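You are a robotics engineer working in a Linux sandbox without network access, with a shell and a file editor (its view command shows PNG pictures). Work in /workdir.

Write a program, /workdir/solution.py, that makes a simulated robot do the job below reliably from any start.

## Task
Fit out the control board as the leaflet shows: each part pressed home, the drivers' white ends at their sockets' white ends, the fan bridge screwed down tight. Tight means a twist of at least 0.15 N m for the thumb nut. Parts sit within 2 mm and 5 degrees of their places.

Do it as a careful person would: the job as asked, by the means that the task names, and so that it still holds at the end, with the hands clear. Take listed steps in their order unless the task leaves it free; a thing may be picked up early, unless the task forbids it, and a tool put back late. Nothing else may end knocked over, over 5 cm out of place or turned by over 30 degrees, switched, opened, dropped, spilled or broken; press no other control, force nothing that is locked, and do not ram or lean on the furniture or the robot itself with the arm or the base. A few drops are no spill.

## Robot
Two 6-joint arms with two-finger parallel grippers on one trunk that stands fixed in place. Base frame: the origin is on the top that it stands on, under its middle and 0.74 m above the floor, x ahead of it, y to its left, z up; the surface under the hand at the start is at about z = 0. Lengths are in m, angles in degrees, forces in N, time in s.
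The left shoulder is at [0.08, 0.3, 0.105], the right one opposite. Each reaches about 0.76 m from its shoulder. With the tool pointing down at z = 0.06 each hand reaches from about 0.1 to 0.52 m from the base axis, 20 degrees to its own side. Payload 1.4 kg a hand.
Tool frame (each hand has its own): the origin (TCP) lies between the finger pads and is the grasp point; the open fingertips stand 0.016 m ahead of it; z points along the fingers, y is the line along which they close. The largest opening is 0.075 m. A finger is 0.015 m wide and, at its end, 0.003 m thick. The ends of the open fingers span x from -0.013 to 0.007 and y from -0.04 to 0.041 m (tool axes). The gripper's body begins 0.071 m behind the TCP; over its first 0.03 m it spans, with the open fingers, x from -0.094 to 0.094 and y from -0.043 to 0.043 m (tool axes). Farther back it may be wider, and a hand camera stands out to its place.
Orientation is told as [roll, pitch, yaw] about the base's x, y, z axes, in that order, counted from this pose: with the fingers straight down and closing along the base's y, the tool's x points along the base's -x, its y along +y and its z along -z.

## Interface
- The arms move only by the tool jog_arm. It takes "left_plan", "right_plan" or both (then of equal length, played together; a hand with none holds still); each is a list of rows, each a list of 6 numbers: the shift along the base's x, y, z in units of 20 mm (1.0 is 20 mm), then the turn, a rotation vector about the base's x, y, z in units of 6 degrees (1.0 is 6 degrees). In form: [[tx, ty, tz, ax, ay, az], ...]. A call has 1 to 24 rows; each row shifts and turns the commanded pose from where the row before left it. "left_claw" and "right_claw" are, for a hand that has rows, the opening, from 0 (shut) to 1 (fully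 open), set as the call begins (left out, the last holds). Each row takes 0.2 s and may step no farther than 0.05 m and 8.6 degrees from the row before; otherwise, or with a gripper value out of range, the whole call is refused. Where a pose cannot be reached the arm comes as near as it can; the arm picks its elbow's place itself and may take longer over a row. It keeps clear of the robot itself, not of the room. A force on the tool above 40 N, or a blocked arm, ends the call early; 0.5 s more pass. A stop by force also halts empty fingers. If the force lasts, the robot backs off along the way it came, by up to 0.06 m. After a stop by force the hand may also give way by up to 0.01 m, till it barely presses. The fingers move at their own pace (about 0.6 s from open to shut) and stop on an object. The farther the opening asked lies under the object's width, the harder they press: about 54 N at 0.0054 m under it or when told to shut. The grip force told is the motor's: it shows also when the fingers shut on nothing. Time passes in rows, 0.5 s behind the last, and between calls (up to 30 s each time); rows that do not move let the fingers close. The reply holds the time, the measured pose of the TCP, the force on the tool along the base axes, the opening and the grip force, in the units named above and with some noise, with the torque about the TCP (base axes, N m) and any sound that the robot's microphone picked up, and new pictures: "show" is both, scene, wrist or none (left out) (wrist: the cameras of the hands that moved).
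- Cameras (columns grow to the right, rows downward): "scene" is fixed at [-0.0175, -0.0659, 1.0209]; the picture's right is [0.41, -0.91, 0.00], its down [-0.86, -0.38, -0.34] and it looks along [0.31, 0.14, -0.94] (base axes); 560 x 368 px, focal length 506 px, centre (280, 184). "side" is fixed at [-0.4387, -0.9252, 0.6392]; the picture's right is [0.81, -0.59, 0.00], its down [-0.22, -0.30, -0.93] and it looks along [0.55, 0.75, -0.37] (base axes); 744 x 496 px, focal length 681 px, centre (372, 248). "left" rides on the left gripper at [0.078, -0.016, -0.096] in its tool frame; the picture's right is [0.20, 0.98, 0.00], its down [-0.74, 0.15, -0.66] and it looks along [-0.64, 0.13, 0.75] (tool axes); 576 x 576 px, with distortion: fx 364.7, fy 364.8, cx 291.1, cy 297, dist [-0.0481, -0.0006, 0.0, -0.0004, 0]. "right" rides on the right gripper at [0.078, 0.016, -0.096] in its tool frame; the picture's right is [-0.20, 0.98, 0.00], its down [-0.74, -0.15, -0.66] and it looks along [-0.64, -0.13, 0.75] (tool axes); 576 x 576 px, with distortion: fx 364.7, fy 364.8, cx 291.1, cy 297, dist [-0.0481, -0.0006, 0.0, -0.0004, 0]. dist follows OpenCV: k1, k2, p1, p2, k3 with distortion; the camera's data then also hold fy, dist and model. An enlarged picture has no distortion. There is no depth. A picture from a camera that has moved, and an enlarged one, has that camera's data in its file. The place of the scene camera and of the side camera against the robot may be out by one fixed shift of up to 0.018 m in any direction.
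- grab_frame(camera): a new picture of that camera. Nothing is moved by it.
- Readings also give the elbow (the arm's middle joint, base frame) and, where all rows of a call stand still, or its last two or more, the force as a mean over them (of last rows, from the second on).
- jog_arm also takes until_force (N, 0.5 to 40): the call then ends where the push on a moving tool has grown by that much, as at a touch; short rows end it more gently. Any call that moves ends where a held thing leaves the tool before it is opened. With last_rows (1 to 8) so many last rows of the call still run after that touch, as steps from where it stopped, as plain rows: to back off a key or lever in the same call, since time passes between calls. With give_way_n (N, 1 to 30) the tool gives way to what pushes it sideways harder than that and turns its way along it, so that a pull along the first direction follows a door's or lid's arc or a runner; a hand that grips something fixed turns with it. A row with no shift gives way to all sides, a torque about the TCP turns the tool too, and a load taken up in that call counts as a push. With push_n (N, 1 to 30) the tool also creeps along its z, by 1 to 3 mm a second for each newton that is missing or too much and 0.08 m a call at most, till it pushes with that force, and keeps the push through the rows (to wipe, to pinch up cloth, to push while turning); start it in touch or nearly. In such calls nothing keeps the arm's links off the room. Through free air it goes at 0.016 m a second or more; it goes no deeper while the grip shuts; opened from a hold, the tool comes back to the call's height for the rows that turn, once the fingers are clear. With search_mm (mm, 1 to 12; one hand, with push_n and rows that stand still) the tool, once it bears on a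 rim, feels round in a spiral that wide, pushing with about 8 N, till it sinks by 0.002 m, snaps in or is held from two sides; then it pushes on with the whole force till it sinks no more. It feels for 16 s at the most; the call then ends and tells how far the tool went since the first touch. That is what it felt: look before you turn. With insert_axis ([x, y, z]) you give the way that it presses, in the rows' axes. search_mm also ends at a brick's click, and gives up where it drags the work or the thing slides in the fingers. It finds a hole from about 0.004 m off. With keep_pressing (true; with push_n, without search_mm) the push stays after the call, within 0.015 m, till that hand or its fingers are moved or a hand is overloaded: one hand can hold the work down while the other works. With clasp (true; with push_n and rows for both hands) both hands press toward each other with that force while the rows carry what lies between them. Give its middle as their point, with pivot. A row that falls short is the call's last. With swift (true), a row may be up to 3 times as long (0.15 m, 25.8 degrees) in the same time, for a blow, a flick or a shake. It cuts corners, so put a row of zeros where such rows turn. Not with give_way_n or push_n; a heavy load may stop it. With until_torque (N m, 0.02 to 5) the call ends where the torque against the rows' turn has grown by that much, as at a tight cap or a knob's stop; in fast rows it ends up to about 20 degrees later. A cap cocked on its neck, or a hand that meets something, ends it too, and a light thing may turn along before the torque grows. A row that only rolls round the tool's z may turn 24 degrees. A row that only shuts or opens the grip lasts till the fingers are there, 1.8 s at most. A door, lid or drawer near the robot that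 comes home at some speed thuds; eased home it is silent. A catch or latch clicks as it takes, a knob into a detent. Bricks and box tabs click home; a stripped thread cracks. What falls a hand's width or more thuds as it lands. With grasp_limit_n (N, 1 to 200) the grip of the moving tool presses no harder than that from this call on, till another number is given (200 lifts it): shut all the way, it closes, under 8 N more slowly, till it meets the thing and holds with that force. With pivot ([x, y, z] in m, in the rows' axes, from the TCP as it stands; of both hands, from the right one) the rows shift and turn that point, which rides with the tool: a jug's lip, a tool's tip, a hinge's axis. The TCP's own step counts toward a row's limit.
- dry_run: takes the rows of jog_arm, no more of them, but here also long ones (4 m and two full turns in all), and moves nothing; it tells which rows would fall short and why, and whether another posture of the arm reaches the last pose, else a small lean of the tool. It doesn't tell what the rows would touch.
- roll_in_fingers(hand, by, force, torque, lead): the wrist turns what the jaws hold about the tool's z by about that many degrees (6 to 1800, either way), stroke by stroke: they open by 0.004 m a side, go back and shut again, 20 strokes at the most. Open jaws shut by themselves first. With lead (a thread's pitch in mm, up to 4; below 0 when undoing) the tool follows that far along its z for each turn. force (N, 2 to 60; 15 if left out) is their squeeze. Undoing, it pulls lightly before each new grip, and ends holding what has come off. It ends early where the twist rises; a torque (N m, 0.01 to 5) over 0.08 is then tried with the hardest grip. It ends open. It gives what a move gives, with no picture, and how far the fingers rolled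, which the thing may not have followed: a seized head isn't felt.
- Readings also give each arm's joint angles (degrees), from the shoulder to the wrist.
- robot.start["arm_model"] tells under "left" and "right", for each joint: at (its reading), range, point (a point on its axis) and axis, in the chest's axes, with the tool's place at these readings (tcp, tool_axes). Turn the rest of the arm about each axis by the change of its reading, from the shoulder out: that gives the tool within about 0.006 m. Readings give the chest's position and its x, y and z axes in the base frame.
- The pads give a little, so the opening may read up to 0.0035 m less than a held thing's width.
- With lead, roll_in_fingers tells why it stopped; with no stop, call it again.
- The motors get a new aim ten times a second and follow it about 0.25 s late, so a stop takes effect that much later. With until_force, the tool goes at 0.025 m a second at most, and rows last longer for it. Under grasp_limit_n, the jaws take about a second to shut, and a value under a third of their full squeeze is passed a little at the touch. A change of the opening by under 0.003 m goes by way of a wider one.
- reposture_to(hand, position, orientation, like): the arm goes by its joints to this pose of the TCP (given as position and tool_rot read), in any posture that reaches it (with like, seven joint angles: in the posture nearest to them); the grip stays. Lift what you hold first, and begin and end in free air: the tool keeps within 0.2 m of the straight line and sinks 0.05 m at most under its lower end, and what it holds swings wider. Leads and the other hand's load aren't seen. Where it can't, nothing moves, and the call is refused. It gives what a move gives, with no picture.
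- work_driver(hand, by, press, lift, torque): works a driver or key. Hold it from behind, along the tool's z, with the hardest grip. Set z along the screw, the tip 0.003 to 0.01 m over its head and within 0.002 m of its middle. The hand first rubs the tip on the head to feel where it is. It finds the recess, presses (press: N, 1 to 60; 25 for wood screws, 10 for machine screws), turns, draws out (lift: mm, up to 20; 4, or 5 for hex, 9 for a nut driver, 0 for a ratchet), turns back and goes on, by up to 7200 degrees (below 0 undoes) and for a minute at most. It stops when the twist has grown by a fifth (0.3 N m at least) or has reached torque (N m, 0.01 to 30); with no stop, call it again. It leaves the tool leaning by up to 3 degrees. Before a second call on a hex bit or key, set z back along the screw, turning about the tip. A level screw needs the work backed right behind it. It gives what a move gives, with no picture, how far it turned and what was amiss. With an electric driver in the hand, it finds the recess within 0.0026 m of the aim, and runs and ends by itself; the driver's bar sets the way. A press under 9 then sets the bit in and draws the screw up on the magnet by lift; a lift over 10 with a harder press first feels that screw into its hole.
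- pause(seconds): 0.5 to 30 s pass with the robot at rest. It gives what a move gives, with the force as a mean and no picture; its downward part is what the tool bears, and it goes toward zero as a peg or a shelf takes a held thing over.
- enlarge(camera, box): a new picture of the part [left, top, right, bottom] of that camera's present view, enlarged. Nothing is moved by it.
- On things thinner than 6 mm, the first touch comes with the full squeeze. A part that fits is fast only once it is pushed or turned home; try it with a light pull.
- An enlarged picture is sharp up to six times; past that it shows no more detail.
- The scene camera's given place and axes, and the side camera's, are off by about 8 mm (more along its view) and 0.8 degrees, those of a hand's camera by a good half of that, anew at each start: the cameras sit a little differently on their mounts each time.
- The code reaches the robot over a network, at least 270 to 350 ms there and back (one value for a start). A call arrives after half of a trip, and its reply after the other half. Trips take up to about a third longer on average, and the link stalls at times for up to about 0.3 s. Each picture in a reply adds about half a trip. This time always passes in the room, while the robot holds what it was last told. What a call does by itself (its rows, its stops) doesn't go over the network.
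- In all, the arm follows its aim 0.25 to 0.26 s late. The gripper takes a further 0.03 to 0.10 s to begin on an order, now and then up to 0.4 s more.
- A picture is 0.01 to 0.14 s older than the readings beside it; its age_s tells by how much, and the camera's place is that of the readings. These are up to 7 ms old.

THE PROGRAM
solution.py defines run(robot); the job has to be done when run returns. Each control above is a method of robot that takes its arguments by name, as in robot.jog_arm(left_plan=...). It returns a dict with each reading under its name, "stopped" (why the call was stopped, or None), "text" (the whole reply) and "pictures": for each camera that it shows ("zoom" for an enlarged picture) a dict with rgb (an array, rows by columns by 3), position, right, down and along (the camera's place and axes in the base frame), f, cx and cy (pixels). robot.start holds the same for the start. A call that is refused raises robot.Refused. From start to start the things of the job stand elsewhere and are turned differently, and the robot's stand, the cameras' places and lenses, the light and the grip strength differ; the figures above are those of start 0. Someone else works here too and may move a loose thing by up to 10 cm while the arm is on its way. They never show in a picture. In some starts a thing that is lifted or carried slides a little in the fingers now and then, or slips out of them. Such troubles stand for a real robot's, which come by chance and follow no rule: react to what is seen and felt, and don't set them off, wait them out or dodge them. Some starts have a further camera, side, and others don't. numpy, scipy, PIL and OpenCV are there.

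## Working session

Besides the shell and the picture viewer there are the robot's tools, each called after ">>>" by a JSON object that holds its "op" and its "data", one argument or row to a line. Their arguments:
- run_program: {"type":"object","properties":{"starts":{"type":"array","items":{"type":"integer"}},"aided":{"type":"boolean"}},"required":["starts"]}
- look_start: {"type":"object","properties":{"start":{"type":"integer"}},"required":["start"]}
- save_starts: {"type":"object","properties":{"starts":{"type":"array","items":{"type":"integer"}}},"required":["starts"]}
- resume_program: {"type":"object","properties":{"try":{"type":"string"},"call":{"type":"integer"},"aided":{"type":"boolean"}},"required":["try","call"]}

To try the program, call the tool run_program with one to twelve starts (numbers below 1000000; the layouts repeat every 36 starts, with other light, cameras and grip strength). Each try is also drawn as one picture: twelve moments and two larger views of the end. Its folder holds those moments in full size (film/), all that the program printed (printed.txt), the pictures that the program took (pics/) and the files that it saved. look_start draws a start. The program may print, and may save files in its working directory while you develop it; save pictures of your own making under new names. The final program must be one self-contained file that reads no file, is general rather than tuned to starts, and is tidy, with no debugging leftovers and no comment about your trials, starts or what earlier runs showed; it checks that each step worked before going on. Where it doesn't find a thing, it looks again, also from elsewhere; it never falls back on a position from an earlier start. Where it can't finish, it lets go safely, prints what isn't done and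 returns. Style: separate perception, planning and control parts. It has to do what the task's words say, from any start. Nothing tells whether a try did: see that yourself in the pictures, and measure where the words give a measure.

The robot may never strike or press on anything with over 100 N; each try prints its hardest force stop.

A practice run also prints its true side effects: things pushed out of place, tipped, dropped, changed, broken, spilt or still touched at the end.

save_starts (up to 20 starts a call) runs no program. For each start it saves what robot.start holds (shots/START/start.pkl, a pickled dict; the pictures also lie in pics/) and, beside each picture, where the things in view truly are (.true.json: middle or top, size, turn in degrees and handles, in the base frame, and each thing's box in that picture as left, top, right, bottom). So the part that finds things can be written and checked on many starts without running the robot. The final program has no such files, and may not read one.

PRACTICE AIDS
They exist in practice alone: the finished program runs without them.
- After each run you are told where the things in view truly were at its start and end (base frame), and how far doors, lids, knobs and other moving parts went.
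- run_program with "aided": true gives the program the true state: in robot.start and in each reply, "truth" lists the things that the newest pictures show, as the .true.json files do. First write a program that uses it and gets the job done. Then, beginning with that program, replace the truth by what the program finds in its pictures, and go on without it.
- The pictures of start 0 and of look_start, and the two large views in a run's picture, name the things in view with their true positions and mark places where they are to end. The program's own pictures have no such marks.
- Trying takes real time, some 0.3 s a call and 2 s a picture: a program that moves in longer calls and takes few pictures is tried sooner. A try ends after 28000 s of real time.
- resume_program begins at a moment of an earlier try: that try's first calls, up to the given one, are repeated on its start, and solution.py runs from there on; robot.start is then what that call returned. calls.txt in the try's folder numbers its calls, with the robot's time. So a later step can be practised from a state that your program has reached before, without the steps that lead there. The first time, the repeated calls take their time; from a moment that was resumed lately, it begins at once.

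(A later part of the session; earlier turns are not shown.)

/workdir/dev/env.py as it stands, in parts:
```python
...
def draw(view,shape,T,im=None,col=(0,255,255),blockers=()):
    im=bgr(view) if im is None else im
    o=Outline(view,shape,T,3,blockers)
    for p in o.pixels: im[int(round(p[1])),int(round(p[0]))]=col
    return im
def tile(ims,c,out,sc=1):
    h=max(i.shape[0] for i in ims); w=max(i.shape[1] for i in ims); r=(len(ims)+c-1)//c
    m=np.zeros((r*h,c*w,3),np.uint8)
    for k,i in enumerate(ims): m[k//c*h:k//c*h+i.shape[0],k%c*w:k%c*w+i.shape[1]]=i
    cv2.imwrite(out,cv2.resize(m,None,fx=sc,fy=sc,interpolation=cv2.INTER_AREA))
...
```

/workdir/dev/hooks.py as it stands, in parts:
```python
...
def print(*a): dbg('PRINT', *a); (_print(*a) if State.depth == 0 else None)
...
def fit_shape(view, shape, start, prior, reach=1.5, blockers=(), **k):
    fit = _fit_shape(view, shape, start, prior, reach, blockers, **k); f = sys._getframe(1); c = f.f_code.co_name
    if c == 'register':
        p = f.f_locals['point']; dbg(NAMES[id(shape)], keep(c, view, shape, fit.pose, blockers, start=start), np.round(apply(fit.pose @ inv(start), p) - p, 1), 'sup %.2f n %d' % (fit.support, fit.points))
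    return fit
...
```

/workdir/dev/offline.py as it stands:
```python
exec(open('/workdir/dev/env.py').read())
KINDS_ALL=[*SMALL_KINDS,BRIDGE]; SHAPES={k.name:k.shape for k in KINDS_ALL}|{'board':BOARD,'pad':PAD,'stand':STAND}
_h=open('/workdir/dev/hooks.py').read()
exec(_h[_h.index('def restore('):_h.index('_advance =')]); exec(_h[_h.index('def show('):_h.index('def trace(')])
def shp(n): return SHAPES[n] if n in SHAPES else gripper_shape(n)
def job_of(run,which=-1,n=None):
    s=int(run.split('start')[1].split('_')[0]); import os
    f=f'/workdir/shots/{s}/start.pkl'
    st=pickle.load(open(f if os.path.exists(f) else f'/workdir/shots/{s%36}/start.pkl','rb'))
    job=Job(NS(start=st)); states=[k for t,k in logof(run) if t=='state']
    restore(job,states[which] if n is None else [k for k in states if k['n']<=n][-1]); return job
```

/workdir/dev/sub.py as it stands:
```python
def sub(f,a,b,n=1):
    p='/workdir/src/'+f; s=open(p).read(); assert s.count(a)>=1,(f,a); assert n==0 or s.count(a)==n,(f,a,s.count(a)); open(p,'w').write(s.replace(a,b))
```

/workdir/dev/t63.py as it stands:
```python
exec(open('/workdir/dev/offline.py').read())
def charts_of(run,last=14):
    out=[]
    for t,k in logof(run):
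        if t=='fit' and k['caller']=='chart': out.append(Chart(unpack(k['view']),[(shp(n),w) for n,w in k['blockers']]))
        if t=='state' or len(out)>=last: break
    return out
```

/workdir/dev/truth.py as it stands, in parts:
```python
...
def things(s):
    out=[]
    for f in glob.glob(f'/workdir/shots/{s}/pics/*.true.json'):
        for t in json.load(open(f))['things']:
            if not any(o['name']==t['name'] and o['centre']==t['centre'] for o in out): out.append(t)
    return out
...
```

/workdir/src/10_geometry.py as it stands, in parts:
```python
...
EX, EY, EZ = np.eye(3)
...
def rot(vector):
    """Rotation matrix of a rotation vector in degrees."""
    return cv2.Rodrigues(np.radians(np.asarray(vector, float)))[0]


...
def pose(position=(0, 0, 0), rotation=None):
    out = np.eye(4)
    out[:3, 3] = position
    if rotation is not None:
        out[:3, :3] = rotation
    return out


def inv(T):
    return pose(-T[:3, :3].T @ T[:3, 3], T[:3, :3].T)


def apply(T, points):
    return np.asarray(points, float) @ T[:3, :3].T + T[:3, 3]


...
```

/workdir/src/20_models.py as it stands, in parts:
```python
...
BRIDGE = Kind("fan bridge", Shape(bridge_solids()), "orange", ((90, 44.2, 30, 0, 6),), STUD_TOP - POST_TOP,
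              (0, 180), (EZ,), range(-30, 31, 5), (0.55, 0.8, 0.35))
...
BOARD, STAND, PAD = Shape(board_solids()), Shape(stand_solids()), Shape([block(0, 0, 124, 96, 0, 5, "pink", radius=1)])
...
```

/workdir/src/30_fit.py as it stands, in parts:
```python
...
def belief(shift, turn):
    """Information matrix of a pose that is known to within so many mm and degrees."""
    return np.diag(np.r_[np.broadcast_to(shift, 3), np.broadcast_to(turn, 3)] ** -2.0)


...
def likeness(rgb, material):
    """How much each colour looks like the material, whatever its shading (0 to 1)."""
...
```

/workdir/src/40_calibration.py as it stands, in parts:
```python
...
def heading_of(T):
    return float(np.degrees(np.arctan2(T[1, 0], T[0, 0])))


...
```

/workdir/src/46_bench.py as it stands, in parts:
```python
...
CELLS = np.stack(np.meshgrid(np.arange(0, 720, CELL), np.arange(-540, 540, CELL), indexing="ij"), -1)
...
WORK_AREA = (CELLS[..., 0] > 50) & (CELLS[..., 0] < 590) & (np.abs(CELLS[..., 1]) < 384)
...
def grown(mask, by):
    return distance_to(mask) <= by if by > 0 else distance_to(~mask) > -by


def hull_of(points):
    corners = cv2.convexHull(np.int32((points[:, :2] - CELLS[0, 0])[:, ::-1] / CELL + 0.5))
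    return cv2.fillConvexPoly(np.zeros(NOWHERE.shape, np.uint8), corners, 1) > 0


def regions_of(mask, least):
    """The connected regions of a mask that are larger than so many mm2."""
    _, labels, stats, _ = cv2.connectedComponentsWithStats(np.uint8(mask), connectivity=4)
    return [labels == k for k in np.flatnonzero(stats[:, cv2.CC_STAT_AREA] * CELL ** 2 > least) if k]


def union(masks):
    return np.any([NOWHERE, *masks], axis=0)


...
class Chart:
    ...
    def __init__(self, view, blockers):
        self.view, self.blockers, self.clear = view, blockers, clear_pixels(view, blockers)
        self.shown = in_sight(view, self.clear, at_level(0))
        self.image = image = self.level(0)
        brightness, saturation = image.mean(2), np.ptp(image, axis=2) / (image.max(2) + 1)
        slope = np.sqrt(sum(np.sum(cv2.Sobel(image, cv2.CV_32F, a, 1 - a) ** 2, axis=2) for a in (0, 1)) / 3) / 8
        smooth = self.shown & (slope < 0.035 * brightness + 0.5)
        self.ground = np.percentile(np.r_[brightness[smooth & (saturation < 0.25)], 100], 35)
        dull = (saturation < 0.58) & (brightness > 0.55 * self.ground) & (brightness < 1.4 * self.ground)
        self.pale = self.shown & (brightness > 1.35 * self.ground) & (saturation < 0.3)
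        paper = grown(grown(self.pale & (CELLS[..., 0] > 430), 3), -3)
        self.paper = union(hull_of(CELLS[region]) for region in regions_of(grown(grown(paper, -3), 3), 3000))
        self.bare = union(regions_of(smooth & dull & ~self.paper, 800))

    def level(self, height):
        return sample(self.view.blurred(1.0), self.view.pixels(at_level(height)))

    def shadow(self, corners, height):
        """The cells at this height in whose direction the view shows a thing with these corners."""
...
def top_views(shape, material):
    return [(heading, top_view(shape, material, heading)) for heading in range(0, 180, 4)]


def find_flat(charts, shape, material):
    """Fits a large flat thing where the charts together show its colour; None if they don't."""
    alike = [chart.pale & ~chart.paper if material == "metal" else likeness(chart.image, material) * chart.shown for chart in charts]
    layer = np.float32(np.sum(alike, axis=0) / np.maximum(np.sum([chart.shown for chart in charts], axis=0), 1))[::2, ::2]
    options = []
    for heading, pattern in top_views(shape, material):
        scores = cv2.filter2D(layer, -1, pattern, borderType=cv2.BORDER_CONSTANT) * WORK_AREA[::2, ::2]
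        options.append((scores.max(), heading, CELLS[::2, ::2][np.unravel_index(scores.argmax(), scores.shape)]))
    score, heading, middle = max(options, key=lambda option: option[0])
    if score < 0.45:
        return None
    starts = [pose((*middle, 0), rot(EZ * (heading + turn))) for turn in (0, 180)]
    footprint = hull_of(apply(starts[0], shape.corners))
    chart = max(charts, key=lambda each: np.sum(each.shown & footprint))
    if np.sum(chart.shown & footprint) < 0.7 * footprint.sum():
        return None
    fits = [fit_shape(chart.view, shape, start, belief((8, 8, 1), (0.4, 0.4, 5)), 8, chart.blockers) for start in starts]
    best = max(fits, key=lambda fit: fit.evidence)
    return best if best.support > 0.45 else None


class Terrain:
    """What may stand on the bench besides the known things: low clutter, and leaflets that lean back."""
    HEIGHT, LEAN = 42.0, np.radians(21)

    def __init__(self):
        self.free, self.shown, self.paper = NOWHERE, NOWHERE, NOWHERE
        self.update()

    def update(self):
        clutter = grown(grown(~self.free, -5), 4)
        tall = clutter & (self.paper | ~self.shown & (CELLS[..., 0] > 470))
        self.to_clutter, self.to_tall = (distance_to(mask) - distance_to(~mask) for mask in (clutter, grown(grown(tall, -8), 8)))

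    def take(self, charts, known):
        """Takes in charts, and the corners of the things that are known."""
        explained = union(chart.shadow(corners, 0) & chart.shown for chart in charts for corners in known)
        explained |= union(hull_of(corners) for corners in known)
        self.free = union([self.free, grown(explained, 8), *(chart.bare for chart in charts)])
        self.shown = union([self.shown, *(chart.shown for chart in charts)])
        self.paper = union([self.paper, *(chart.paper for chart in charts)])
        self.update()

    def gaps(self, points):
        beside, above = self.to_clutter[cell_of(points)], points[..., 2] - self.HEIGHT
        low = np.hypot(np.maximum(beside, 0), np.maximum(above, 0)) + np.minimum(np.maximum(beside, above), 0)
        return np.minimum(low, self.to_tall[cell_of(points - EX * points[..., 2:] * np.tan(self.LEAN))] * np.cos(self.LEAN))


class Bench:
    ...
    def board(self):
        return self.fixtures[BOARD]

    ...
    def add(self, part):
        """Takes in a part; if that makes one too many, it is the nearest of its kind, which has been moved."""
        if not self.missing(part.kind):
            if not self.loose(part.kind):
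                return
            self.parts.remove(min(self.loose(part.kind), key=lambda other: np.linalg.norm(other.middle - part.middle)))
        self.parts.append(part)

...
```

View /workdir/tmp/a.png

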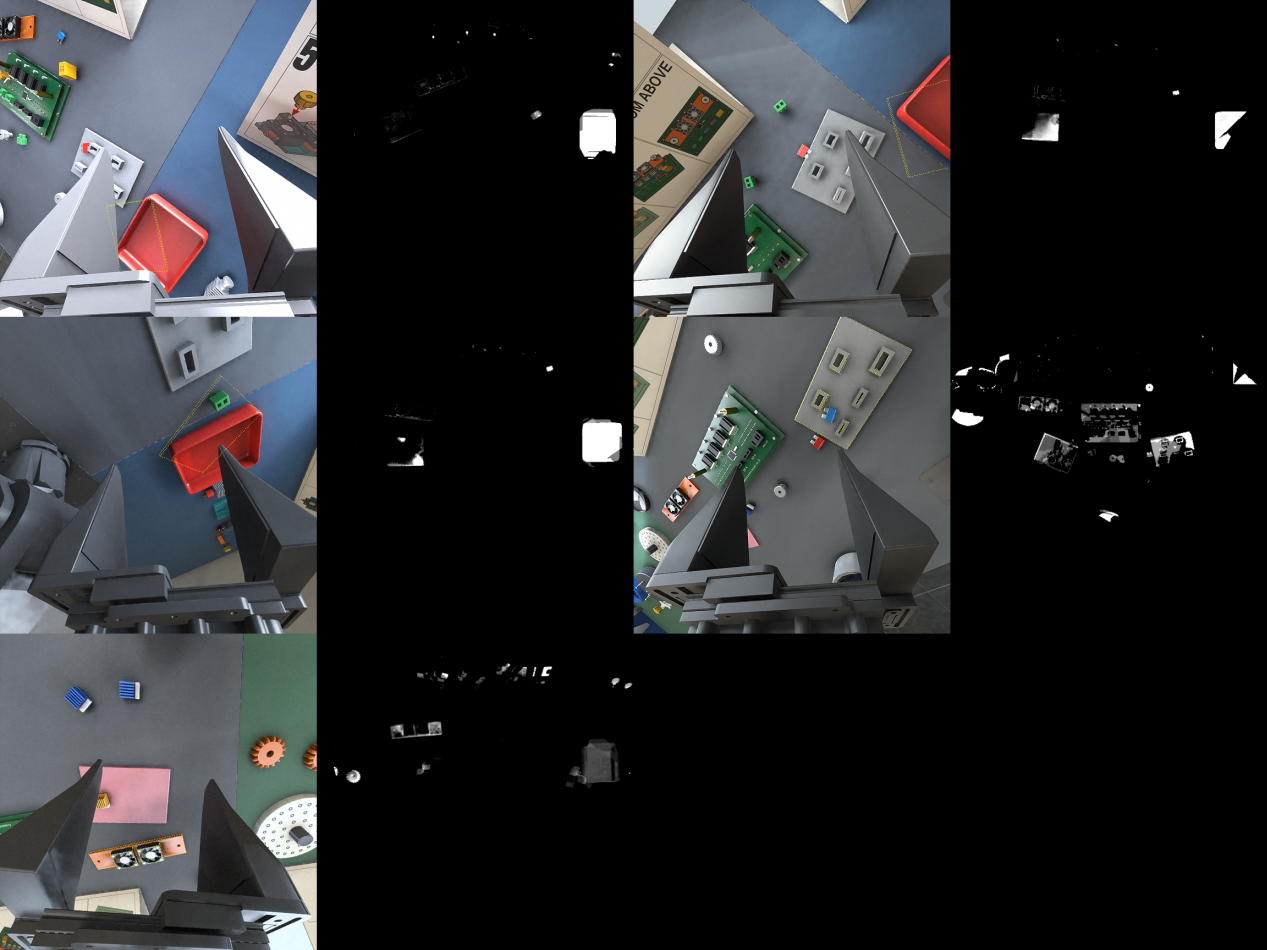

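```bash
cd /workdir && sed -n 75,266p src/30_fit.py; sed -n 1,25p src/20_models.py
```

```text
        along = ends[:, 1] - ends[:, 0]
        wanted = np.minimum(np.linalg.norm(along, axis=1), 2000) * shown / spacing
        counts = np.diff(np.floor(np.r_[0, np.cumsum(wanted)] + 0.5)).astype(int)
        edge = np.repeat(np.arange(len(counts)), counts)
        share = (np.arange(len(edge)) - np.repeat(np.cumsum(counts) - counts, counts) + 0.5) / counts[edge]
        points = shape.edge_points(edge, share, eye)
        pixels = view.pixels(apply(where, points))
        inside = view.contains(pixels, 3)
        edge, share, points, pixels = edge[inside], share[inside], points[inside], pixels[inside]
        depths = apply(in_camera, points)[:, 2]
        normals = unit(along[edge][:, ::-1] * [1, -1])
        aside = normals * (0.5 + 0.5 * shape.radius[edge] * view.f / depths)[:, None]
        face, depth = shape.cast(in_camera, view.slopes(np.concatenate([pixels - aside, pixels + aside])))
        face, depth = face.reshape(2, -1), depth.reshape(2, -1)
        own = (face // shape.faces_each == shape.edge_faces[edge, 0] // shape.faces_each) & (face >= 0)
        keep = own.any(0) & (own | (depth > depths - 0.6)).all(0)
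        materials = np.where(face >= 0, shape.face_materials[face], 0)
        parallel = np.sum(shape.face_normals[face[0]] * shape.face_normals[face[1]], axis=1) > 0.9
        keep &= ~((materials[0] == materials[1]) & parallel)
        keep[keep] = ~view.hidden(pixels[keep], depths[keep] - 0.5, blockers)
        self.edge, self.share, self.points = edge[keep], share[keep], points[keep]
        self.pixels, self.normals, self.materials = pixels[keep], normals[keep], materials[:, keep]

    def __len__(self):
        return len(self.edge)

    def responses(self, view, span, step):
        """How much the picture looks like each edge at offsets across it, and its plain slope."""
        offsets = np.arange(-span - 3, span + 4) * step
        spots = self.pixels[:, None] + self.normals[:, None] * offsets[:, None]
        along = (self.normals[:, ::-1] * [1, -1])[:, None] * 1.5 * step
        image = view.blurred(0.7 * step)
        colour = (sample(image, spots - along) + sample(image, spots) + sample(image, spots + along)) / 3
        slope = (colour[:, 4:-2] - colour[:, 2:-4])
        mean = (colour[:, :-6] + colour[:, 6:] + colour[:, 3:-3]) / 3
        level = np.linalg.norm(mean, axis=2) + 60
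        hue = unit(mean + 4)
        shade = np.sum(slope * hue, axis=2)
        tint = slope - shade[..., None] * hue
        before, after = self.materials
        order = np.sign(SHADE_RANK[after] - SHADE_RANK[before]) * (np.abs(SHADE_RANK[after] - SHADE_RANK[before]) > 1)
        change = HUES[after] - HUES[before]
        change = unit(change) * (np.linalg.norm(change, axis=1, keepdims=True) > 0.12)
        shade = np.where(order[:, None] == 0, np.abs(shade), np.maximum(shade * order[:, None], -0.25 * shade * order[:, None]))
        tinted = np.einsum("pok,pk->po", tint, change)
        tinted = np.where(change.any(1)[:, None], tinted, 0.5 * np.linalg.norm(tint, axis=2))
        return np.maximum(shade + 2.0 * tinted, 0) / level, np.linalg.norm(slope, axis=2)

    def candidates(self, view, span, step, count=3):
        """Offsets in pixels of the likeliest edges near each point, and their strengths (0 to 1)."""
        response, slope = self.responses(view, span + 1, step)
        peaks = (slope[:, 1:-1] >= slope[:, :-2]) & (slope[:, 1:-1] > slope[:, 2:])
        strength = response[:, 1:-1] * peaks
        best = np.argsort(-strength, axis=1)[:, :count]
        left, middle, right = (np.take_along_axis(slope, best + k, 1) for k in range(3))
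        offsets = best - span + np.clip(0.5 * (right - left) / np.maximum(2 * middle - left - right, 1e-6), -0.5, 0.5)
        strength = np.take_along_axis(strength, best, 1) ** 2
        return offsets * step, strength / (strength + 0.07 ** 2)

    def jacobian(self, view, where):
        """Pixels across each edge per mm of shift and per degree of turn of the shape."""
        lever = self.points @ where[:3, :3].T
        local = apply(inv(view.camera), lever + where[:3, 3])
        sideways = np.sum(self.normals * local[:, :2], axis=1) / local[:, 2]
        gradient = (np.c_[self.normals, -sideways] * view.f / local[:, 2:]) @ view.camera[:3, :3].T
        return np.c_[gradient, np.radians(np.cross(lever, gradient))]


@dataclass
class Fit:
    """A fitted pose, its information matrix, and how well the picture bears it out."""
    pose: np.ndarray
    information: np.ndarray
    support: float = 0.0
    evidence: float = 0.0
    points: int = 0

    def spread(self):
        return np.sqrt(np.diag(np.linalg.inv(self.information)))


def belief(shift, turn):
    """Information matrix of a pose that is known to within so many mm and degrees."""
    return np.diag(np.r_[np.broadcast_to(shift, 3), np.broadcast_to(turn, 3)] ** -2.0)


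def fit_shape(view, shape, start, prior, reach=1.5, blockers=(), expected=None, quick=False):
    """Moves a shape from its start pose till its edges lie on the picture's, up to `reach` mm away."""
    expected = start if expected is None else expected
    scale = view.f / max(view.depth(apply(start, shape.centre)), 60.0)
    ranges = [max(reach * scale, 3.0)]
    while ranges[-1] > 4.0:
        ranges.append(ranges[-1] / (2.5 if quick else 2.0))
    where, information = start, prior
    for search in ranges + ([] if quick else [2.5]):
        step = max(1, int(round(search / 7)))
        outline = Outline(view, shape, where, 7.0 if quick or step > 1 else 4.0, blockers, coarse=search > 1.2 * scale)
        if len(outline) < 12:
            return Fit(where, prior)
        offsets, strengths = outline.candidates(view, int(np.ceil(search / step)), step)
        J = outline.jacobian(view, where)
        bias, move = difference(expected, where), np.zeros(6)
        for width in np.maximum(search * np.array([0.6, 0.45, 0.35, 0.25, 0.2]), 0.6):
            misses = offsets - (J @ move)[:, None]
            weights = strengths * np.exp(-0.5 * (misses / width) ** 2)
            total = weights.sum(1)
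            target = (weights * offsets).sum(1) / (total + 1e-9)
            weight = total / (total + 0.25) / (4 * width) ** 2
            information = J.T @ (J * weight[:, None]) + prior
            move = np.linalg.solve(information, J.T @ (weight * target) + prior @ bias)
        where = nudged(where, move)
    misses = offsets - (J @ move)[:, None]
    found = np.minimum((strengths * np.exp(-0.5 * (misses / 1.2) ** 2)).max(1) / shape.crispness, 1.1)
    contrast = outline.materials[0] != outline.materials[1]
    length = (7.0 if quick else 4.0) / scale
    evidence = length * np.sum(found - np.where(contrast, 0.45, 0.2))
    return Fit(where, information, float(found[contrast].mean()) if contrast.any() else 0.0, evidence, len(outline))


def likeness(rgb, material):
    """How much each colour looks like the material, whatever its shading (0 to 1)."""
    colour = np.float32(MATERIALS[material][0])
    tint, wanted = rgb - rgb.mean(-1, keepdims=True), colour - colour.mean()
    strength = np.linalg.norm(tint, axis=-1)
    off_hue = np.degrees(np.arccos(np.clip(tint @ unit(wanted) / (strength + 1e-3), -1, 1)))
    saturation = strength / (np.linalg.norm(rgb, axis=-1) + 25) / (np.linalg.norm(wanted) / np.linalg.norm(colour))
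    return np.clip((24 - off_hue) / 10, 0, 1) * np.clip((saturation - 0.35) / 0.2, 0, 1)


def covered(view, shape, where, spacing):
    """Pixels on a grid that the shape covers, their materials and their depths."""
    corners = view.pixels(apply(where, shape.corners))
    lo, hi = np.maximum(corners.min(0), 0), np.minimum(corners.max(0), view.size - 1)
    grid = np.stack(np.meshgrid(*(np.arange(np.ceil(a / spacing), b / spacing) for a, b in zip(lo, hi))), -1)
    grid = grid.reshape(-1, 2) * spacing
    face, depth = shape.cast(inv(view.camera) @ where, view.slopes(grid))
    return grid[face >= 0], shape.face_materials[face[face >= 0]], depth[face >= 0]


def colour_evidence(view, kind, where, blockers=()):
    """Area in mm2 of the picture whose colour speaks for the part being there, less that against."""
    if kind.colour is None:
        return 0.0
    scale = view.f / view.depth(apply(where, kind.shape.centre))
    pixels, materials, depths = covered(view, kind.shape, where, 0.6 * scale)
    seen = ~view.hidden(pixels, depths, blockers)
    if not seen.any():
        return 0.0
    alike = likeness(sample(view.blurred(0.7), pixels[None, seen])[0], kind.colour)
    body = materials[seen] == MATERIAL_INDEX[kind.colour]
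    return 0.36 * float(np.sum(np.where(body, 1.3 * alike - 0.3, 0.3 - 0.8 * alike)))


def search_shape(view, shape, colour, centre, rotations, radius, blockers=(), keep=8):
    """Slides a shape, in each rotation, over the picture round a point; the best poses first."""
    depth, grain = view.depth(centre), max(shape.reach / 45, 1.0)
    zoom = min(2.0 / grain * depth / view.f, 1.0)
    slide, half = int(radius * zoom * view.f / depth), int((radius + shape.reach * 1.2 + 3) * zoom * view.f / depth)
    corner = view.pixels(centre) - half / zoom
    grid = np.stack(np.meshgrid(*2 * [np.arange(2 * half + 1)]), -1) / zoom + corner
    image = sample(view.blurred(round(max(0.45 / zoom, 0.5), 1)), grid)
    in_front = [blocker for blocker in blockers if blocker[0] not in (BOARD, STAND, PAD)]
    usable = view.contains(grid) & ~view.hidden(grid.reshape(-1, 2), depth + 10, in_front).reshape(grid.shape[:2])
    level = np.linalg.norm(cv2.blur(image, (5, 5)), axis=2) + 60
    dx, dy = (cv2.Sobel(image, cv2.CV_32F, a, 1 - a) / 4 for a in (1, 0))
    angles = np.radians(np.arange(8) * 22.5)
    slopes = np.array([np.linalg.norm(dx * np.cos(a) + dy * np.sin(a), axis=2) / level for a in angles], np.float32)
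    slopes = np.maximum(slopes - 0.7 * np.roll(slopes, 4, axis=0), 0) ** 2
    maps = [cv2.GaussianBlur(cv2.dilate(s / (s + 0.1 ** 2), np.ones((2, 2))), (0, 0), 0.8) - 0.3 for s in slopes]
    alike = likeness(image, colour) if colour else np.full(usable.shape, 0.375)
    maps = np.array(maps + [1.3 * alike - 0.3, 0.3 - 0.8 * alike], np.float32) * usable
    windows = sliding_window_view(maps, (2 * slide + 1, 2 * slide + 1), axis=(1, 2))
    found, pitch = [], 1.5 * grain * view.f / depth
    for rotation in rotations:
        where = pose(centre - rotation @ shape.centre, rotation)
        outline = Outline(view, shape, where, pitch, coarse=True)
        inner, materials, _ = covered(view, shape, where, pitch if colour else 99)
        direction = np.round(np.degrees(np.arctan2(outline.normals[:, 1], outline.normals[:, 0])) / 22.5).astype(int) % 8
        layer = np.r_[direction, np.where(materials == MATERIAL_INDEX.get(colour), 8, 9)]
        weights = np.r_[np.where(outline.materials[0] == outline.materials[1], 0.8, 1.5), np.full(len(inner), 2.25 * COLOUR_WEIGHT)]
        spots = np.round((np.concatenate([outline.pixels, inner]) - corner) * zoom).astype(int) - slide
        spots = np.clip(spots, 0, windows.shape[1] - 1)
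        score = np.tensordot(np.float32(weights), windows[layer, spots[:, 1], spots[:, 0]], 1)
        row, column = np.unravel_index(score.argmax(), score.shape)
        shift = view.camera[:3, :2] @ (np.array([column, row]) - slide) / zoom * depth / view.f
        found.append((float(score.max()), shifted(where, shift)))
    found.sort(key=lambda item: -item[0])
    best = []
    for _, where in found:
        if len(best) < keep and all(pose_gap(where, other)[1] > 25 for other in best):
            best.append(where)
    return best


# ======================================================================================
# Models of the things
# ======================================================================================
# A part's frame has its origin in the plane on which it sits when home, z up, -y to the front.
# The board's frame has its origin on the printed face, x to the right and y to the back.

MATERIALS = {  # colour, rank of brightness
    "ground": ((100, 103, 110), 2), "black": ((45, 45, 47), 1), "slot": ((12, 12, 12), -1),
    "white": ((225, 225, 218), 4), "metal": ((185, 187, 190), 3), "brass": ((170, 130, 45), 2),
    "blue": ((30, 75, 175), 2), "gold": ((200, 135, 30), 2), "sky": ((40, 125, 205), 2),
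    "red": ((210, 35, 35), 2), "yellow": ((230, 170, 25), 3), "green": ((60, 150, 75), 3),
    "orange": ((230, 110, 30), 3), "pcb": ((25, 105, 55), 2), "tan": ((200, 150, 90), 3),
    "pink": ((232, 150, 165), 3),
}
MATERIAL_INDEX = {name: i for i, name in enumerate(MATERIALS)}
HUES = unit(np.array([colour for colour, _ in MATERIALS.values()], float))
SHADE_RANK = np.array([rank for _, rank in MATERIALS.values()])

BOARD_HEIGHT = 15.6
DRIVER_X, PLUG_X, FUSE_X, RELAY_X, POST_X = (-45, -15, 15, 45), (-68, -36), (-3, 30), 66, (-76, 76)
BACK_ROW, FRONT_ROW = 30, -28
POST_TOP, STUD_TOP, PLATE = 31, 43, 4
```

```bash
cd /workdir && cat > dev/t65.py <<'E'
exec(open('/workdir/dev/t63.py').read())
from truth import things
import os
runs=[r for r in sorted(os.listdir('runs')) if r[:3] in('015','018','019','020','021')]
seen=set(); use=[]
for r in runs[::-1]:
    s=int(r.split('start')[1])
    if s not in seen: seen.add(s); use.append(r)
print(use)
for r in use:
    s=int(r.split('start')[1]); T={t['name']:t for t in things(s%36)}; charts=charts_of(r); job=job_of(r,0)
    D=job.bench.board@inv(pose((347,-15,15.6),rot(EZ*-90)))
    out=[]
    for name in ('antistatic pad',):
        if name not in T: continue
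        c=apply(D,np.array(T[name]['centre'])*1000); m=np.linalg.norm(CELLS-c[:2],axis=2)<35
        for ch in charts:
            if (ch.shown&m).sum()>300:
                col=np.median(ch.image[ch.shown&m],0); g=np.median(ch.image[ch.bare&(np.abs(CELLS[...,1])<300)],0); t=col-col.mean()
                out.append('%s h%.0f s%.2f L%.1f'%(col.astype(int),np.degrees(np.arctan2((col[1]-col[2])*.866,col[0]-(col[1]+col[2])/2)),np.ptp(col)/col.max(),likeness(col[None],'pink')[0]))
    print(r,' | '.join(out[:4]))
E
python3 dev/t65.py
```

```text
['021_start93', '021_start83', '021_start77', '021_start104', '020_start4', '020_start32', '020_start24', '020_start18', '020_start12', '019_start68', '019_start54', '019_start39', '018_start2', '018_start1', '015_start3', '015_start21']
021_start93 [207 140 150] h-9 s0.32 L1.0 | [219 151 161] h-8 s0.31 L1.0 | [216 154 166] h-10 s0.28 L1.0
021_start83 
021_start77 
021_start104 [208 152 184] h-35 s0.27 L0.0 | [212 154 188] h-36 s0.27 L0.0
020_start4 [224 162 185] h-21 s0.27 L1.0 | [233 170 194] h-22 s0.27 L1.0
020_start32 [196 134 146] h-11 s0.32 L1.0 | [222 146 155] h-6 s0.34 L1.0
020_start24 
020_start18 [216 149 162] h-10 s0.31 L1.0 | [207 145 159] h-12 s0.30 L1.0 | [178 122 135] h-13 s0.31 L1.0 | [185 127 140] h-12 s0.31 L1.0
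020_start12 
019_start68 [214 161 181] h-22 s0.25 L1.0 | [218 159 181] h-21 s0.27 L1.0 | [221 164 186] h-22 s0.26 L1.0
019_start54 [254 210 240] h-42 s0.17 L0.0 | [254 219 251] h-55 s0.14 L0.0
019_start39 [251 201 227] h-30 s0.20 L0.1 | [253 205 229] h-31 s0.19 L0.1 | [233 175 199] h-24 s0.25 L1.0
018_start2 [202 133 142] h-7 s0.34 L1.0 | [217 145 154] h-6 s0.33 L1.0 | [224 150 158] h-6 s0.33 L1.0
018_start1 
015_start3 [253 187 207] h-17 s0.26 L1.0 | [234 165 183] h-14 s0.29 L1.0
015_start21 [220 143 155] h-8 s0.35 L1.0 | [198 135 145] h-8 s0.31 L1.0 | [183 130 143] h-13 s0.29 L1.0
```

```bash
cd /workdir && python3 - <<'E'
exec(open('/workdir/dev/sub.py').read())
f='src/46_bench.py'
sub(f,'''        self.pale = self.shown & (brightness > 1.35 * self.ground) & (saturation < 0.3)
        paper = grown(grown(self.pale & (CELLS[..., 0] > 430), 3), -3)
        self.paper = union(hull_of(CELLS[region]) for region in regions_of(grown(grown(paper, -3), 3), 3000))
        self.bare = union(regions_of(smooth & dull & ~self.paper, 800))
''','''        pale = self.shown & (brightness > 1.35 * self.ground) & (saturation < 0.3)
        paper = grown(grown(pale & (CELLS[..., 0] > 430), 3), -3)
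        self.paper = union(hull_of(CELLS[region]) for region in regions_of(grown(grown(paper, -3), 3), 3000))
        self.bare = union(regions_of(smooth & dull & ~self.paper, 800))
        light = np.clip((brightness / self.ground - 1.1) / 0.25, 0, 1)
        pink = (image.argmin(2) == 1) & (image[..., 0] > 1.12 * image[..., 1]) & (saturation < 0.45)
        shades = {"pink": light * pink, "metal": light * (saturation < 0.3) * ~pink, "orange": likeness(image, "orange")}
        self.shades = {material: shade * (self.shown & ~self.paper) for material, shade in shades.items()}
''')
s=open(f).read()
a=s.index('def find_flat('); b=s.index('class Terrain')
s=s[:a]+'''def flat_guesses(charts, shape, material):
    """The places and headings at which the charts together look most like a large flat thing."""
    seen = np.maximum(np.sum([chart.shown for chart in charts], axis=0), 1)
    layer = np.float32(np.sum([chart.shades[material] for chart in charts], axis=0) / seen)[::2, ::2]
    headings, patterns = zip(*top_views(shape, material))
    scores = np.array([cv2.filter2D(layer, -1, pattern, borderType=cv2.BORDER_CONSTANT) for pattern in patterns]) * WORK_AREA[::2, ::2]
    guesses = []
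    while len(guesses) < 3 and scores.max() > 0.2:
        turn, row, column = np.unravel_index(scores.argmax(), scores.shape)
        guesses.append(pose((*CELLS[2 * row, 2 * column], 0), rot(EZ * headings[turn])))
        scores[:, np.linalg.norm(CELLS[::2, ::2] - guesses[-1][:2, 3], axis=2) < 70] = 0
    return guesses


def find_flat(charts, shape, material):
    """Fits a large flat thing where the charts show its colour; None if they don't."""
    fits = []
    for guess in flat_guesses(charts, shape, material):
        footprint = hull_of(apply(guess, shape.corners))
        for chart in sorted(charts, key=lambda each: -np.sum(each.shown & footprint))[:2]:
            if np.sum(chart.shown & footprint) > 0.6 * footprint.sum():
                starts = [guess @ pose(rotation=rot(EZ * turn)) for turn in (0, 180)]
                fits += [fit_shape(chart.view, shape, start, belief((8, 8, 1), (0.4, 0.4, 5)), 8, chart.blockers) for start in starts]
    return max((fit for fit in fits if fit.support > 0.65 and fit.evidence > 90), key=lambda fit: fit.evidence, default=None)


'''+s[b:]
open(f,'w').write(s)
E
grep -n "\.pale\|chart.image\|self.image" src/*.py
cat > dev/t66.py <<'E'
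exec(open('/workdir/dev/t63.py').read())
from truth import things
use=['021_start93', '021_start83', '021_start77', '021_start104', '020_start4', '020_start32', '020_start24', '020_start18', '020_start12', '019_start68', '019_start54', '019_start39', '018_start2', '018_start1', '015_start3', '015_start21'][int(sys.argv[1])::2]
for r in use:
    s=int(r.split('start')[1]); T={t['name']:t for t in things(s%36)}; charts=charts_of(r,9); job=job_of(r,0)
    D=job.bench.board@inv(pose((347,-15,15.6),rot(EZ*-90))); out=[]; t=time.process_time()
    for name,shape,mat in (('antistatic pad',PAD,'pink'),('parts stand',STAND,'metal'),('fan bridge',BRIDGE.shape,'orange')):
        for n in range(1,len(charts)+1):
            fit=find_flat(charts[:n],shape,mat)
            if fit: break
        err=np.linalg.norm((apply(D,np.array(T[name]['centre'])*1000)-fit.pose[:3,3])[:2]) if fit and name in T else np.nan
        out.append('%s: '%mat+('chart %d/%d sup %.2f ev %.0f err %.0f %s'%(n,len(charts),fit.support,fit.evidence,err,'' if name in T else np.round(fit.pose[:2,3])) if fit else 'NONE'))
    print(r,' | '.join(out),'cpu %.0f'%(time.process_time()-t),flush=True)
E
(python3 dev/t66.py 0 > tmp/o0 & python3 dev/t66.py 1 > tmp/o1; wait; cat tmp/o0 tmp/o1)
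```

```text
src/46_bench.py:64:        self.image = image = self.level(0)
src/46_bench.py:70:        self.pale = self.shown & (brightness > 1.35 * self.ground) & (saturation < 0.3)
src/46_bench.py:71:        paper = grown(grown(self.pale & (CELLS[..., 0] > 430), 3), -3)
src/46_bench.py:128:    alike = [chart.pale & ~chart.paper if material == "metal" else likeness(chart.image, material) * chart.shown for chart in charts]
021_start93 pink: chart 3/9 sup 0.94 ev 335 err 2  | metal: chart 1/9 sup 0.88 ev 632 err 1  | orange: NONE cpu 5
021_start77 pink: chart 2/6 sup 0.65 ev 92 err nan [218. 213.] | metal: chart 1/6 sup 0.88 ev 613 err 1  | orange: chart 3/6 sup 0.84 ev 442 err 1  cpu 1
020_start4 pink: NONE | metal: chart 1/9 sup 0.93 ev 638 err 3  | orange: NONE cpu 5
020_start24 pink: chart 3/9 sup 0.86 ev 240 err nan [217. 182.] | metal: chart 1/9 sup 0.92 ev 573 err 1  | orange: chart 4/9 sup 0.84 ev 508 err 1  cpu 2
020_start12 pink: chart 1/8 sup 0.76 ev 253 err nan [204.  75.] | metal: chart 8/8 sup 0.94 ev 442 err 1  | orange: chart 8/8 sup 0.84 ev 476 err 1  cpu 4
019_start54 pink: NONE | metal: chart 1/9 sup 0.90 ev 629 err 1  | orange: NONE cpu 5
018_start2 pink: chart 4/9 sup 0.92 ev 339 err 1  | metal: chart 1/9 sup 0.89 ev 439 err 3  | orange: chart 3/9 sup 0.74 ev 334 err 1  cpu 2
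015_start3 pink: chart 4/8 sup 0.91 ev 262 err 3  | metal: chart 4/8 sup 0.51 ev 41 err 484  | orange: chart 3/8 sup 0.80 ev 463 err 3  cpu 2
021_start83 pink: chart 5/7 sup 0.78 ev 169 err nan [253. 178.] | metal: NONE | orange: chart 4/7 sup 0.79 ev 400 err 0  cpu 6
021_start104 pink: NONE | metal: chart 1/8 sup 0.88 ev 647 err 2  | orange: chart 5/8 sup 0.82 ev 493 err 1  cpu 5
020_start32 pink: chart 3/7 sup 0.81 ev 253 err 1  | metal: chart 6/7 sup 0.86 ev 518 err 2  | orange: chart 2/7 sup 0.81 ev 510 err 0  cpu 4
020_start18 pink: chart 4/9 sup 0.53 ev 153 err 6  | metal: chart 1/9 sup 0.88 ev 587 err 1  | orange: chart 3/9 sup 0.90 ev 526 err 5  cpu 3
019_start68 pink: chart 3/9 sup 0.93 ev 261 err 1  | metal: chart 1/9 sup 0.89 ev 637 err 2  | orange: chart 3/9 sup 0.79 ev 442 err 2  cpu 2
019_start39 pink: NONE | metal: chart 2/6 sup 0.87 ev 350 err 1  | orange: chart 4/6 sup 0.80 ev 454 err 1  cpu 4
018_start1 pink: chart 2/6 sup 0.83 ev 170 err nan [220. 221.] | metal: chart 1/6 sup 0.91 ev 610 err 2  | orange: chart 3/6 sup 0.81 ev 504 err 0  cpu 2
015_start21 pink: chart 3/9 sup 0.93 ev 242 err 1  | metal: chart 9/9 sup 0.90 ev 577 err 2  | orange: chart 2/9 sup 0.85 ev 329 err 1  cpu 5Traceback (most recent call last):
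  File "<stdin>", line 3, in <module>
  File "<string>", line 2, in sub
FileNotFoundError: [Errno 2] No such file or directory: '/workdir/src/src/46_bench.py'
```

```bash
cd /workdir && cat dev/sub.py && python3 - <<'E'
exec(open('/workdir/dev/sub.py').read())
sub('46_bench.py','''        self.pale = self.shown & (brightness > 1.35 * self.ground) & (saturation < 0.3)
        paper = grown(grown(self.pale & (CELLS[..., 0] > 430), 3), -3)
        self.paper = union(hull_of(CELLS[region]) for region in regions_of(grown(grown(paper, -3), 3), 3000))
        self.bare = union(regions_of(smooth & dull & ~self.paper, 800))
''','''        pale = self.shown & (brightness > 1.35 * self.ground) & (saturation < 0.3)
        paper = grown(grown(pale & (CELLS[..., 0] > 430), 3), -3)
        self.paper = union(hull_of(CELLS[region]) for region in regions_of(grown(grown(paper, -3), 3), 3000))
        self.bare = union(regions_of(smooth & dull & ~self.paper, 800))
        light = np.clip((brightness / self.ground - 1.1) / 0.25, 0, 1)
        pink = (image.argmin(2) == 1) & (image[..., 0] > 1.12 * image[..., 1]) & (saturation < 0.45)
        shades = {"pink": light * pink, "metal": light * (saturation < 0.3) * ~pink, "orange": likeness(image, "orange")}
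        self.shades = {material: shade * (self.shown & ~self.paper) for material, shade in shades.items()}
''')
f='src/46_bench.py'
s=open(f).read()
a=s.index('def find_flat('); b=s.index('class Terrain')
s=s[:a]+'''def flat_guesses(charts, shape, material):
    """The places and headings at which the charts together look most like a large flat thing."""
    seen = np.maximum(np.sum([chart.shown for chart in charts], axis=0), 1)
    layer = np.float32(np.sum([chart.shades[material] for chart in charts], axis=0) / seen)[::2, ::2]
    headings, patterns = zip(*top_views(shape, material))
    scores = np.array([cv2.filter2D(layer, -1, pattern, borderType=cv2.BORDER_CONSTANT) for pattern in patterns]) * WORK_AREA[::2, ::2]
    guesses = []
    while len(guesses) < 3 and scores.max() > 0.2:
        turn, row, column = np.unravel_index(scores.argmax(), scores.shape)
        guesses.append(pose((*CELLS[2 * row, 2 * column], 0), rot(EZ * headings[turn])))
        scores[:, np.linalg.norm(CELLS[::2, ::2] - guesses[-1][:2, 3], axis=2) < 70] = 0
    return guesses


def find_flat(charts, shape, material):
    """Fits a large flat thing where the charts show its colour; None if they don't."""
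    fits = []
    for guess in flat_guesses(charts, shape, material):
        footprint = hull_of(apply(guess, shape.corners))
        for chart in sorted(charts, key=lambda each: -np.sum(each.shown & footprint))[:2]:
            if np.sum(chart.shown & footprint) > 0.6 * footprint.sum():
                starts = [guess @ pose(rotation=rot(EZ * turn)) for turn in (0, 180)]
                fits += [fit_shape(chart.view, shape, start, belief((8, 8, 1), (0.4, 0.4, 5)), 8, chart.blockers) for start in starts]
    return max((fit for fit in fits if fit.support > 0.65 and fit.evidence > 90), key=lambda fit: fit.evidence, default=None)


'''+s[b:]
open(f,'w').write(s)
E
(python3 dev/t66.py 0 > tmp/o0 & python3 dev/t66.py 1 > tmp/o1; wait; cat tmp/o0 tmp/o1)
```

```text
def sub(f,a,b,n=1):
    p='/workdir/src/'+f; s=open(p).read(); assert s.count(a)>=1,(f,a); assert n==0 or s.count(a)==n,(f,a,s.count(a)); open(p,'w').write(s.replace(a,b))
021_start93 pink: chart 3/9 sup 0.94 ev 335 err 2  | metal: chart 1/9 sup 0.88 ev 632 err 1  | orange: chart 4/9 sup 0.87 ev 540 err 1  cpu 3
021_start77 pink: chart 2/6 sup 0.87 ev 222 err nan [222. 212.] | metal: chart 1/6 sup 0.88 ev 612 err 1  | orange: chart 3/6 sup 0.84 ev 442 err 1  cpu 1
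020_start4 pink: NONE | metal: chart 1/9 sup 0.93 ev 638 err 3  | orange: chart 9/9 sup 0.76 ev 426 err 1  cpu 5
020_start24 pink: chart 3/9 sup 0.87 ev 241 err nan [217. 182.] | metal: chart 1/9 sup 0.92 ev 573 err 1  | orange: chart 2/9 sup 0.75 ev 310 err 0  cpu 2
020_start12 pink: chart 1/8 sup 0.76 ev 253 err nan [204.  75.] | metal: chart 1/8 sup 0.94 ev 446 err 1  | orange: chart 8/8 sup 0.84 ev 476 err 1  cpu 3
019_start54 pink: chart 4/9 sup 0.93 ev 225 err 1  | metal: chart 1/9 sup 0.90 ev 632 err 1  | orange: chart 3/9 sup 0.77 ev 367 err 1  cpu 3
018_start2 pink: chart 4/9 sup 0.92 ev 339 err 1  | metal: chart 1/9 sup 0.89 ev 439 err 3  | orange: chart 2/9 sup 0.75 ev 341 err 1  cpu 1
015_start3 pink: chart 4/8 sup 0.91 ev 262 err 3  | metal: chart 1/8 sup 0.88 ev 578 err 1  | orange: chart 2/8 sup 0.72 ev 378 err 1  cpu 2
021_start83 pink: chart 5/7 sup 0.79 ev 171 err nan [253. 178.] | metal: chart 1/7 sup 0.94 ev 490 err 0  | orange: chart 4/7 sup 0.79 ev 400 err 0  cpu 3
021_start104 pink: chart 4/8 sup 0.94 ev 284 err 2  | metal: chart 1/8 sup 0.88 ev 647 err 2  | orange: chart 2/8 sup 0.82 ev 471 err 2  cpu 2
020_start32 pink: chart 3/7 sup 0.81 ev 253 err 1  | metal: chart 1/7 sup 0.91 ev 331 err 0  | orange: chart 2/7 sup 0.81 ev 510 err 0  cpu 1
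020_start18 pink: chart 3/9 sup 0.82 ev 155 err 6  | metal: chart 1/9 sup 0.88 ev 587 err 1  | orange: chart 3/9 sup 0.90 ev 526 err 5  cpu 2
019_start68 pink: chart 3/9 sup 0.93 ev 263 err 1  | metal: chart 1/9 sup 0.89 ev 637 err 2  | orange: chart 2/9 sup 0.79 ev 442 err 2  cpu 1
019_start39 pink: chart 4/6 sup 0.81 ev 194 err 1  | metal: chart 2/6 sup 0.87 ev 350 err 1  | orange: chart 4/6 sup 0.80 ev 454 err 1  cpu 2
018_start1 pink: chart 2/6 sup 0.83 ev 170 err nan [220. 221.] | metal: chart 1/6 sup 0.91 ev 610 err 2  | orange: chart 3/6 sup 0.81 ev 504 err 0  cpu 1
015_start21 pink: chart 3/9 sup 0.93 ev 242 err 1  | metal: chart 1/9 sup 0.94 ev 308 err 1  | orange: chart 2/9 sup 0.85 ev 329 err 1  cpu 1
```

```bash
cd /workdir && cat > dev/t67.py <<'E'
exec(open('/workdir/dev/t63.py').read())
charts=charts_of('020_start4',9); ims=[]
for g in flat_guesses(charts,PAD,'pink'):
    fp=hull_of(apply(g,PAD.corners)); print(g[:2,3],heading_of(g),[round(np.sum(c.shown&fp)/fp.sum(),2) for c in charts])
    for c in sorted(charts,key=lambda e:-np.sum(e.shown&fp))[:2]:
        f=fit_shape(c.view,PAD,g,belief((8, 8, 1), (0.4, 0.4, 5)), 8, c.blockers); print(f.support,f.evidence); ims.append(draw(c.view,PAD,f.pose))
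ims=ims[:2]
charts=charts_of('019_start54',14)
for c in charts:
    if (c.shown&(CELLS[...,0]>540)&(np.abs(CELLS[...,1])<150)).sum()>2000:
        im=np.uint8(c.image[...,::-1]*c.shown[...,None]).copy(); im[c.bare]=im[c.bare]//2+np.uint8((0,100,0)); im[c.paper]=im[c.paper]//2+np.uint8((0,0,120)); ims.append(im[::-1,::-1]); print(c.ground)
tile(ims[:6],3,'tmp/a.png',0.7)
E
python3 dev/t67.py
```

```text
[308. 224.] 8.0 [np.float64(0.01), np.float64(0.0), np.float64(0.52), np.float64(0.0), np.float64(0.0), np.float64(0.0), np.float64(0.0), np.float64(0.0), np.float64(0.2)]
0.010724881790204652 -136.32167513113214
0.16371302508741567 -82.53792510411296
117.22599
113.054085
```

View /workdir/tmp/a.png

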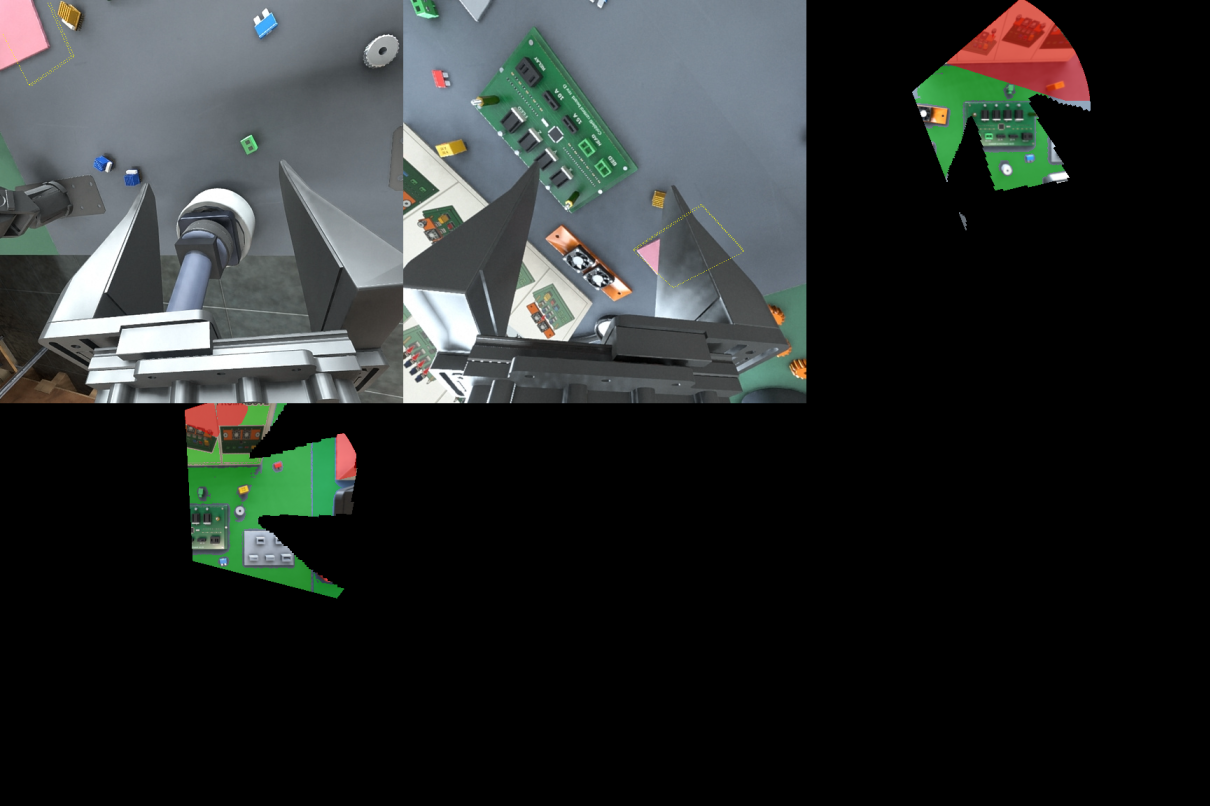

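```bash
cd /workdir && cat > dev/t68.py <<'E'
exec(open('/workdir/dev/t63.py').read())
use=['021_start93', '021_start83', '021_start77', '021_start104', '020_start4', '020_start32', '020_start24', '020_start18', '020_start12', '019_start68', '019_start54', '019_start39', '018_start2', '018_start1', '015_start3', '015_start21']
for r in use:
    out=[]
    for c in charts_of(r,9):
        im=c.image; br=im.mean(2); sat=np.ptp(im,axis=2)/(im.max(2)+1); w=(im[...,0]-im[...,2])/(br+1)
        m=c.shown&(CELLS[...,0]>560)&(np.abs(CELLS[...,1])<150)&(sat<0.4)&(br>0.9*c.ground)
        g=c.bare&(sat<0.25)
        if m.sum()>500 and g.sum()>100:
            gw=np.median(w[g]); t=c.bare&(np.abs(CELLS[...,1])<300)&(CELLS[...,0]<450)
            out.append('b%.1f w%.2f/%.2f tab%.2f'%(np.median(br[m])/c.ground,np.percentile(w[m],25)-gw,np.median(w[m])-gw,np.percentile(w[t],99)-gw if t.any() else 9))
    print(r,' | '.join(out))
E
python3 dev/t68.py
```

```text
021_start93 b1.9 w0.24/0.24 tab0.05 | b1.9 w0.22/0.22 tab0.03
021_start83 b2.0 w0.20/0.21 tab0.14 | b1.8 w0.21/0.21 tab0.03 | b1.2 w0.14/0.21 tab0.14
021_start77 b2.1 w0.21/0.22 tab0.06
021_start104 b1.8 w0.24/0.24 tab0.03 | b1.1 w0.16/0.23 tab0.01 | b1.9 w0.23/0.23 tab0.02
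020_start4 b1.9 w0.24/0.25 tab0.06 | b1.8 w0.23/0.23 tab0.12 | b1.9 w0.21/0.22 tab0.13 | b1.6 w0.26/0.27 tab0.13 | b1.9 w0.22/0.22 tab0.02
020_start32 b1.8 w0.20/0.21 tab0.03 | b1.2 w0.17/0.21 tab0.03
020_start24 b1.7 w0.20/0.21 tab0.07 | b2.0 w0.21/0.22 tab0.04
020_start18 b1.9 w0.20/0.21 tab0.02 | b1.9 w0.19/0.20 tab0.02 | b2.0 w0.20/0.21 tab0.02
020_start12 b2.0 w0.20/0.20 tab0.08 | b2.2 w0.20/0.20 tab0.03 | b1.8 w0.21/0.23 tab0.05 | b1.3 w0.14/0.18 tab0.06
019_start68 b1.1 w0.24/0.27 tab0.02 | b1.5 w0.24/0.25 tab0.04
019_start54 b1.6 w0.40/0.41 tab0.20 | b1.6 w0.41/0.42 tab0.05
019_start39 b1.4 w0.38/0.38 tab0.06
018_start2 b1.8 w0.20/0.22 tab0.04
018_start1 b2.1 w0.21/0.21 tab0.03 | b2.0 w0.16/0.17 tab0.02 | b1.1 w0.17/0.19 tab0.02
015_start3 b2.0 w0.24/0.25 tab0.03
015_start21 b1.7 w0.21/0.22 tab0.05
```

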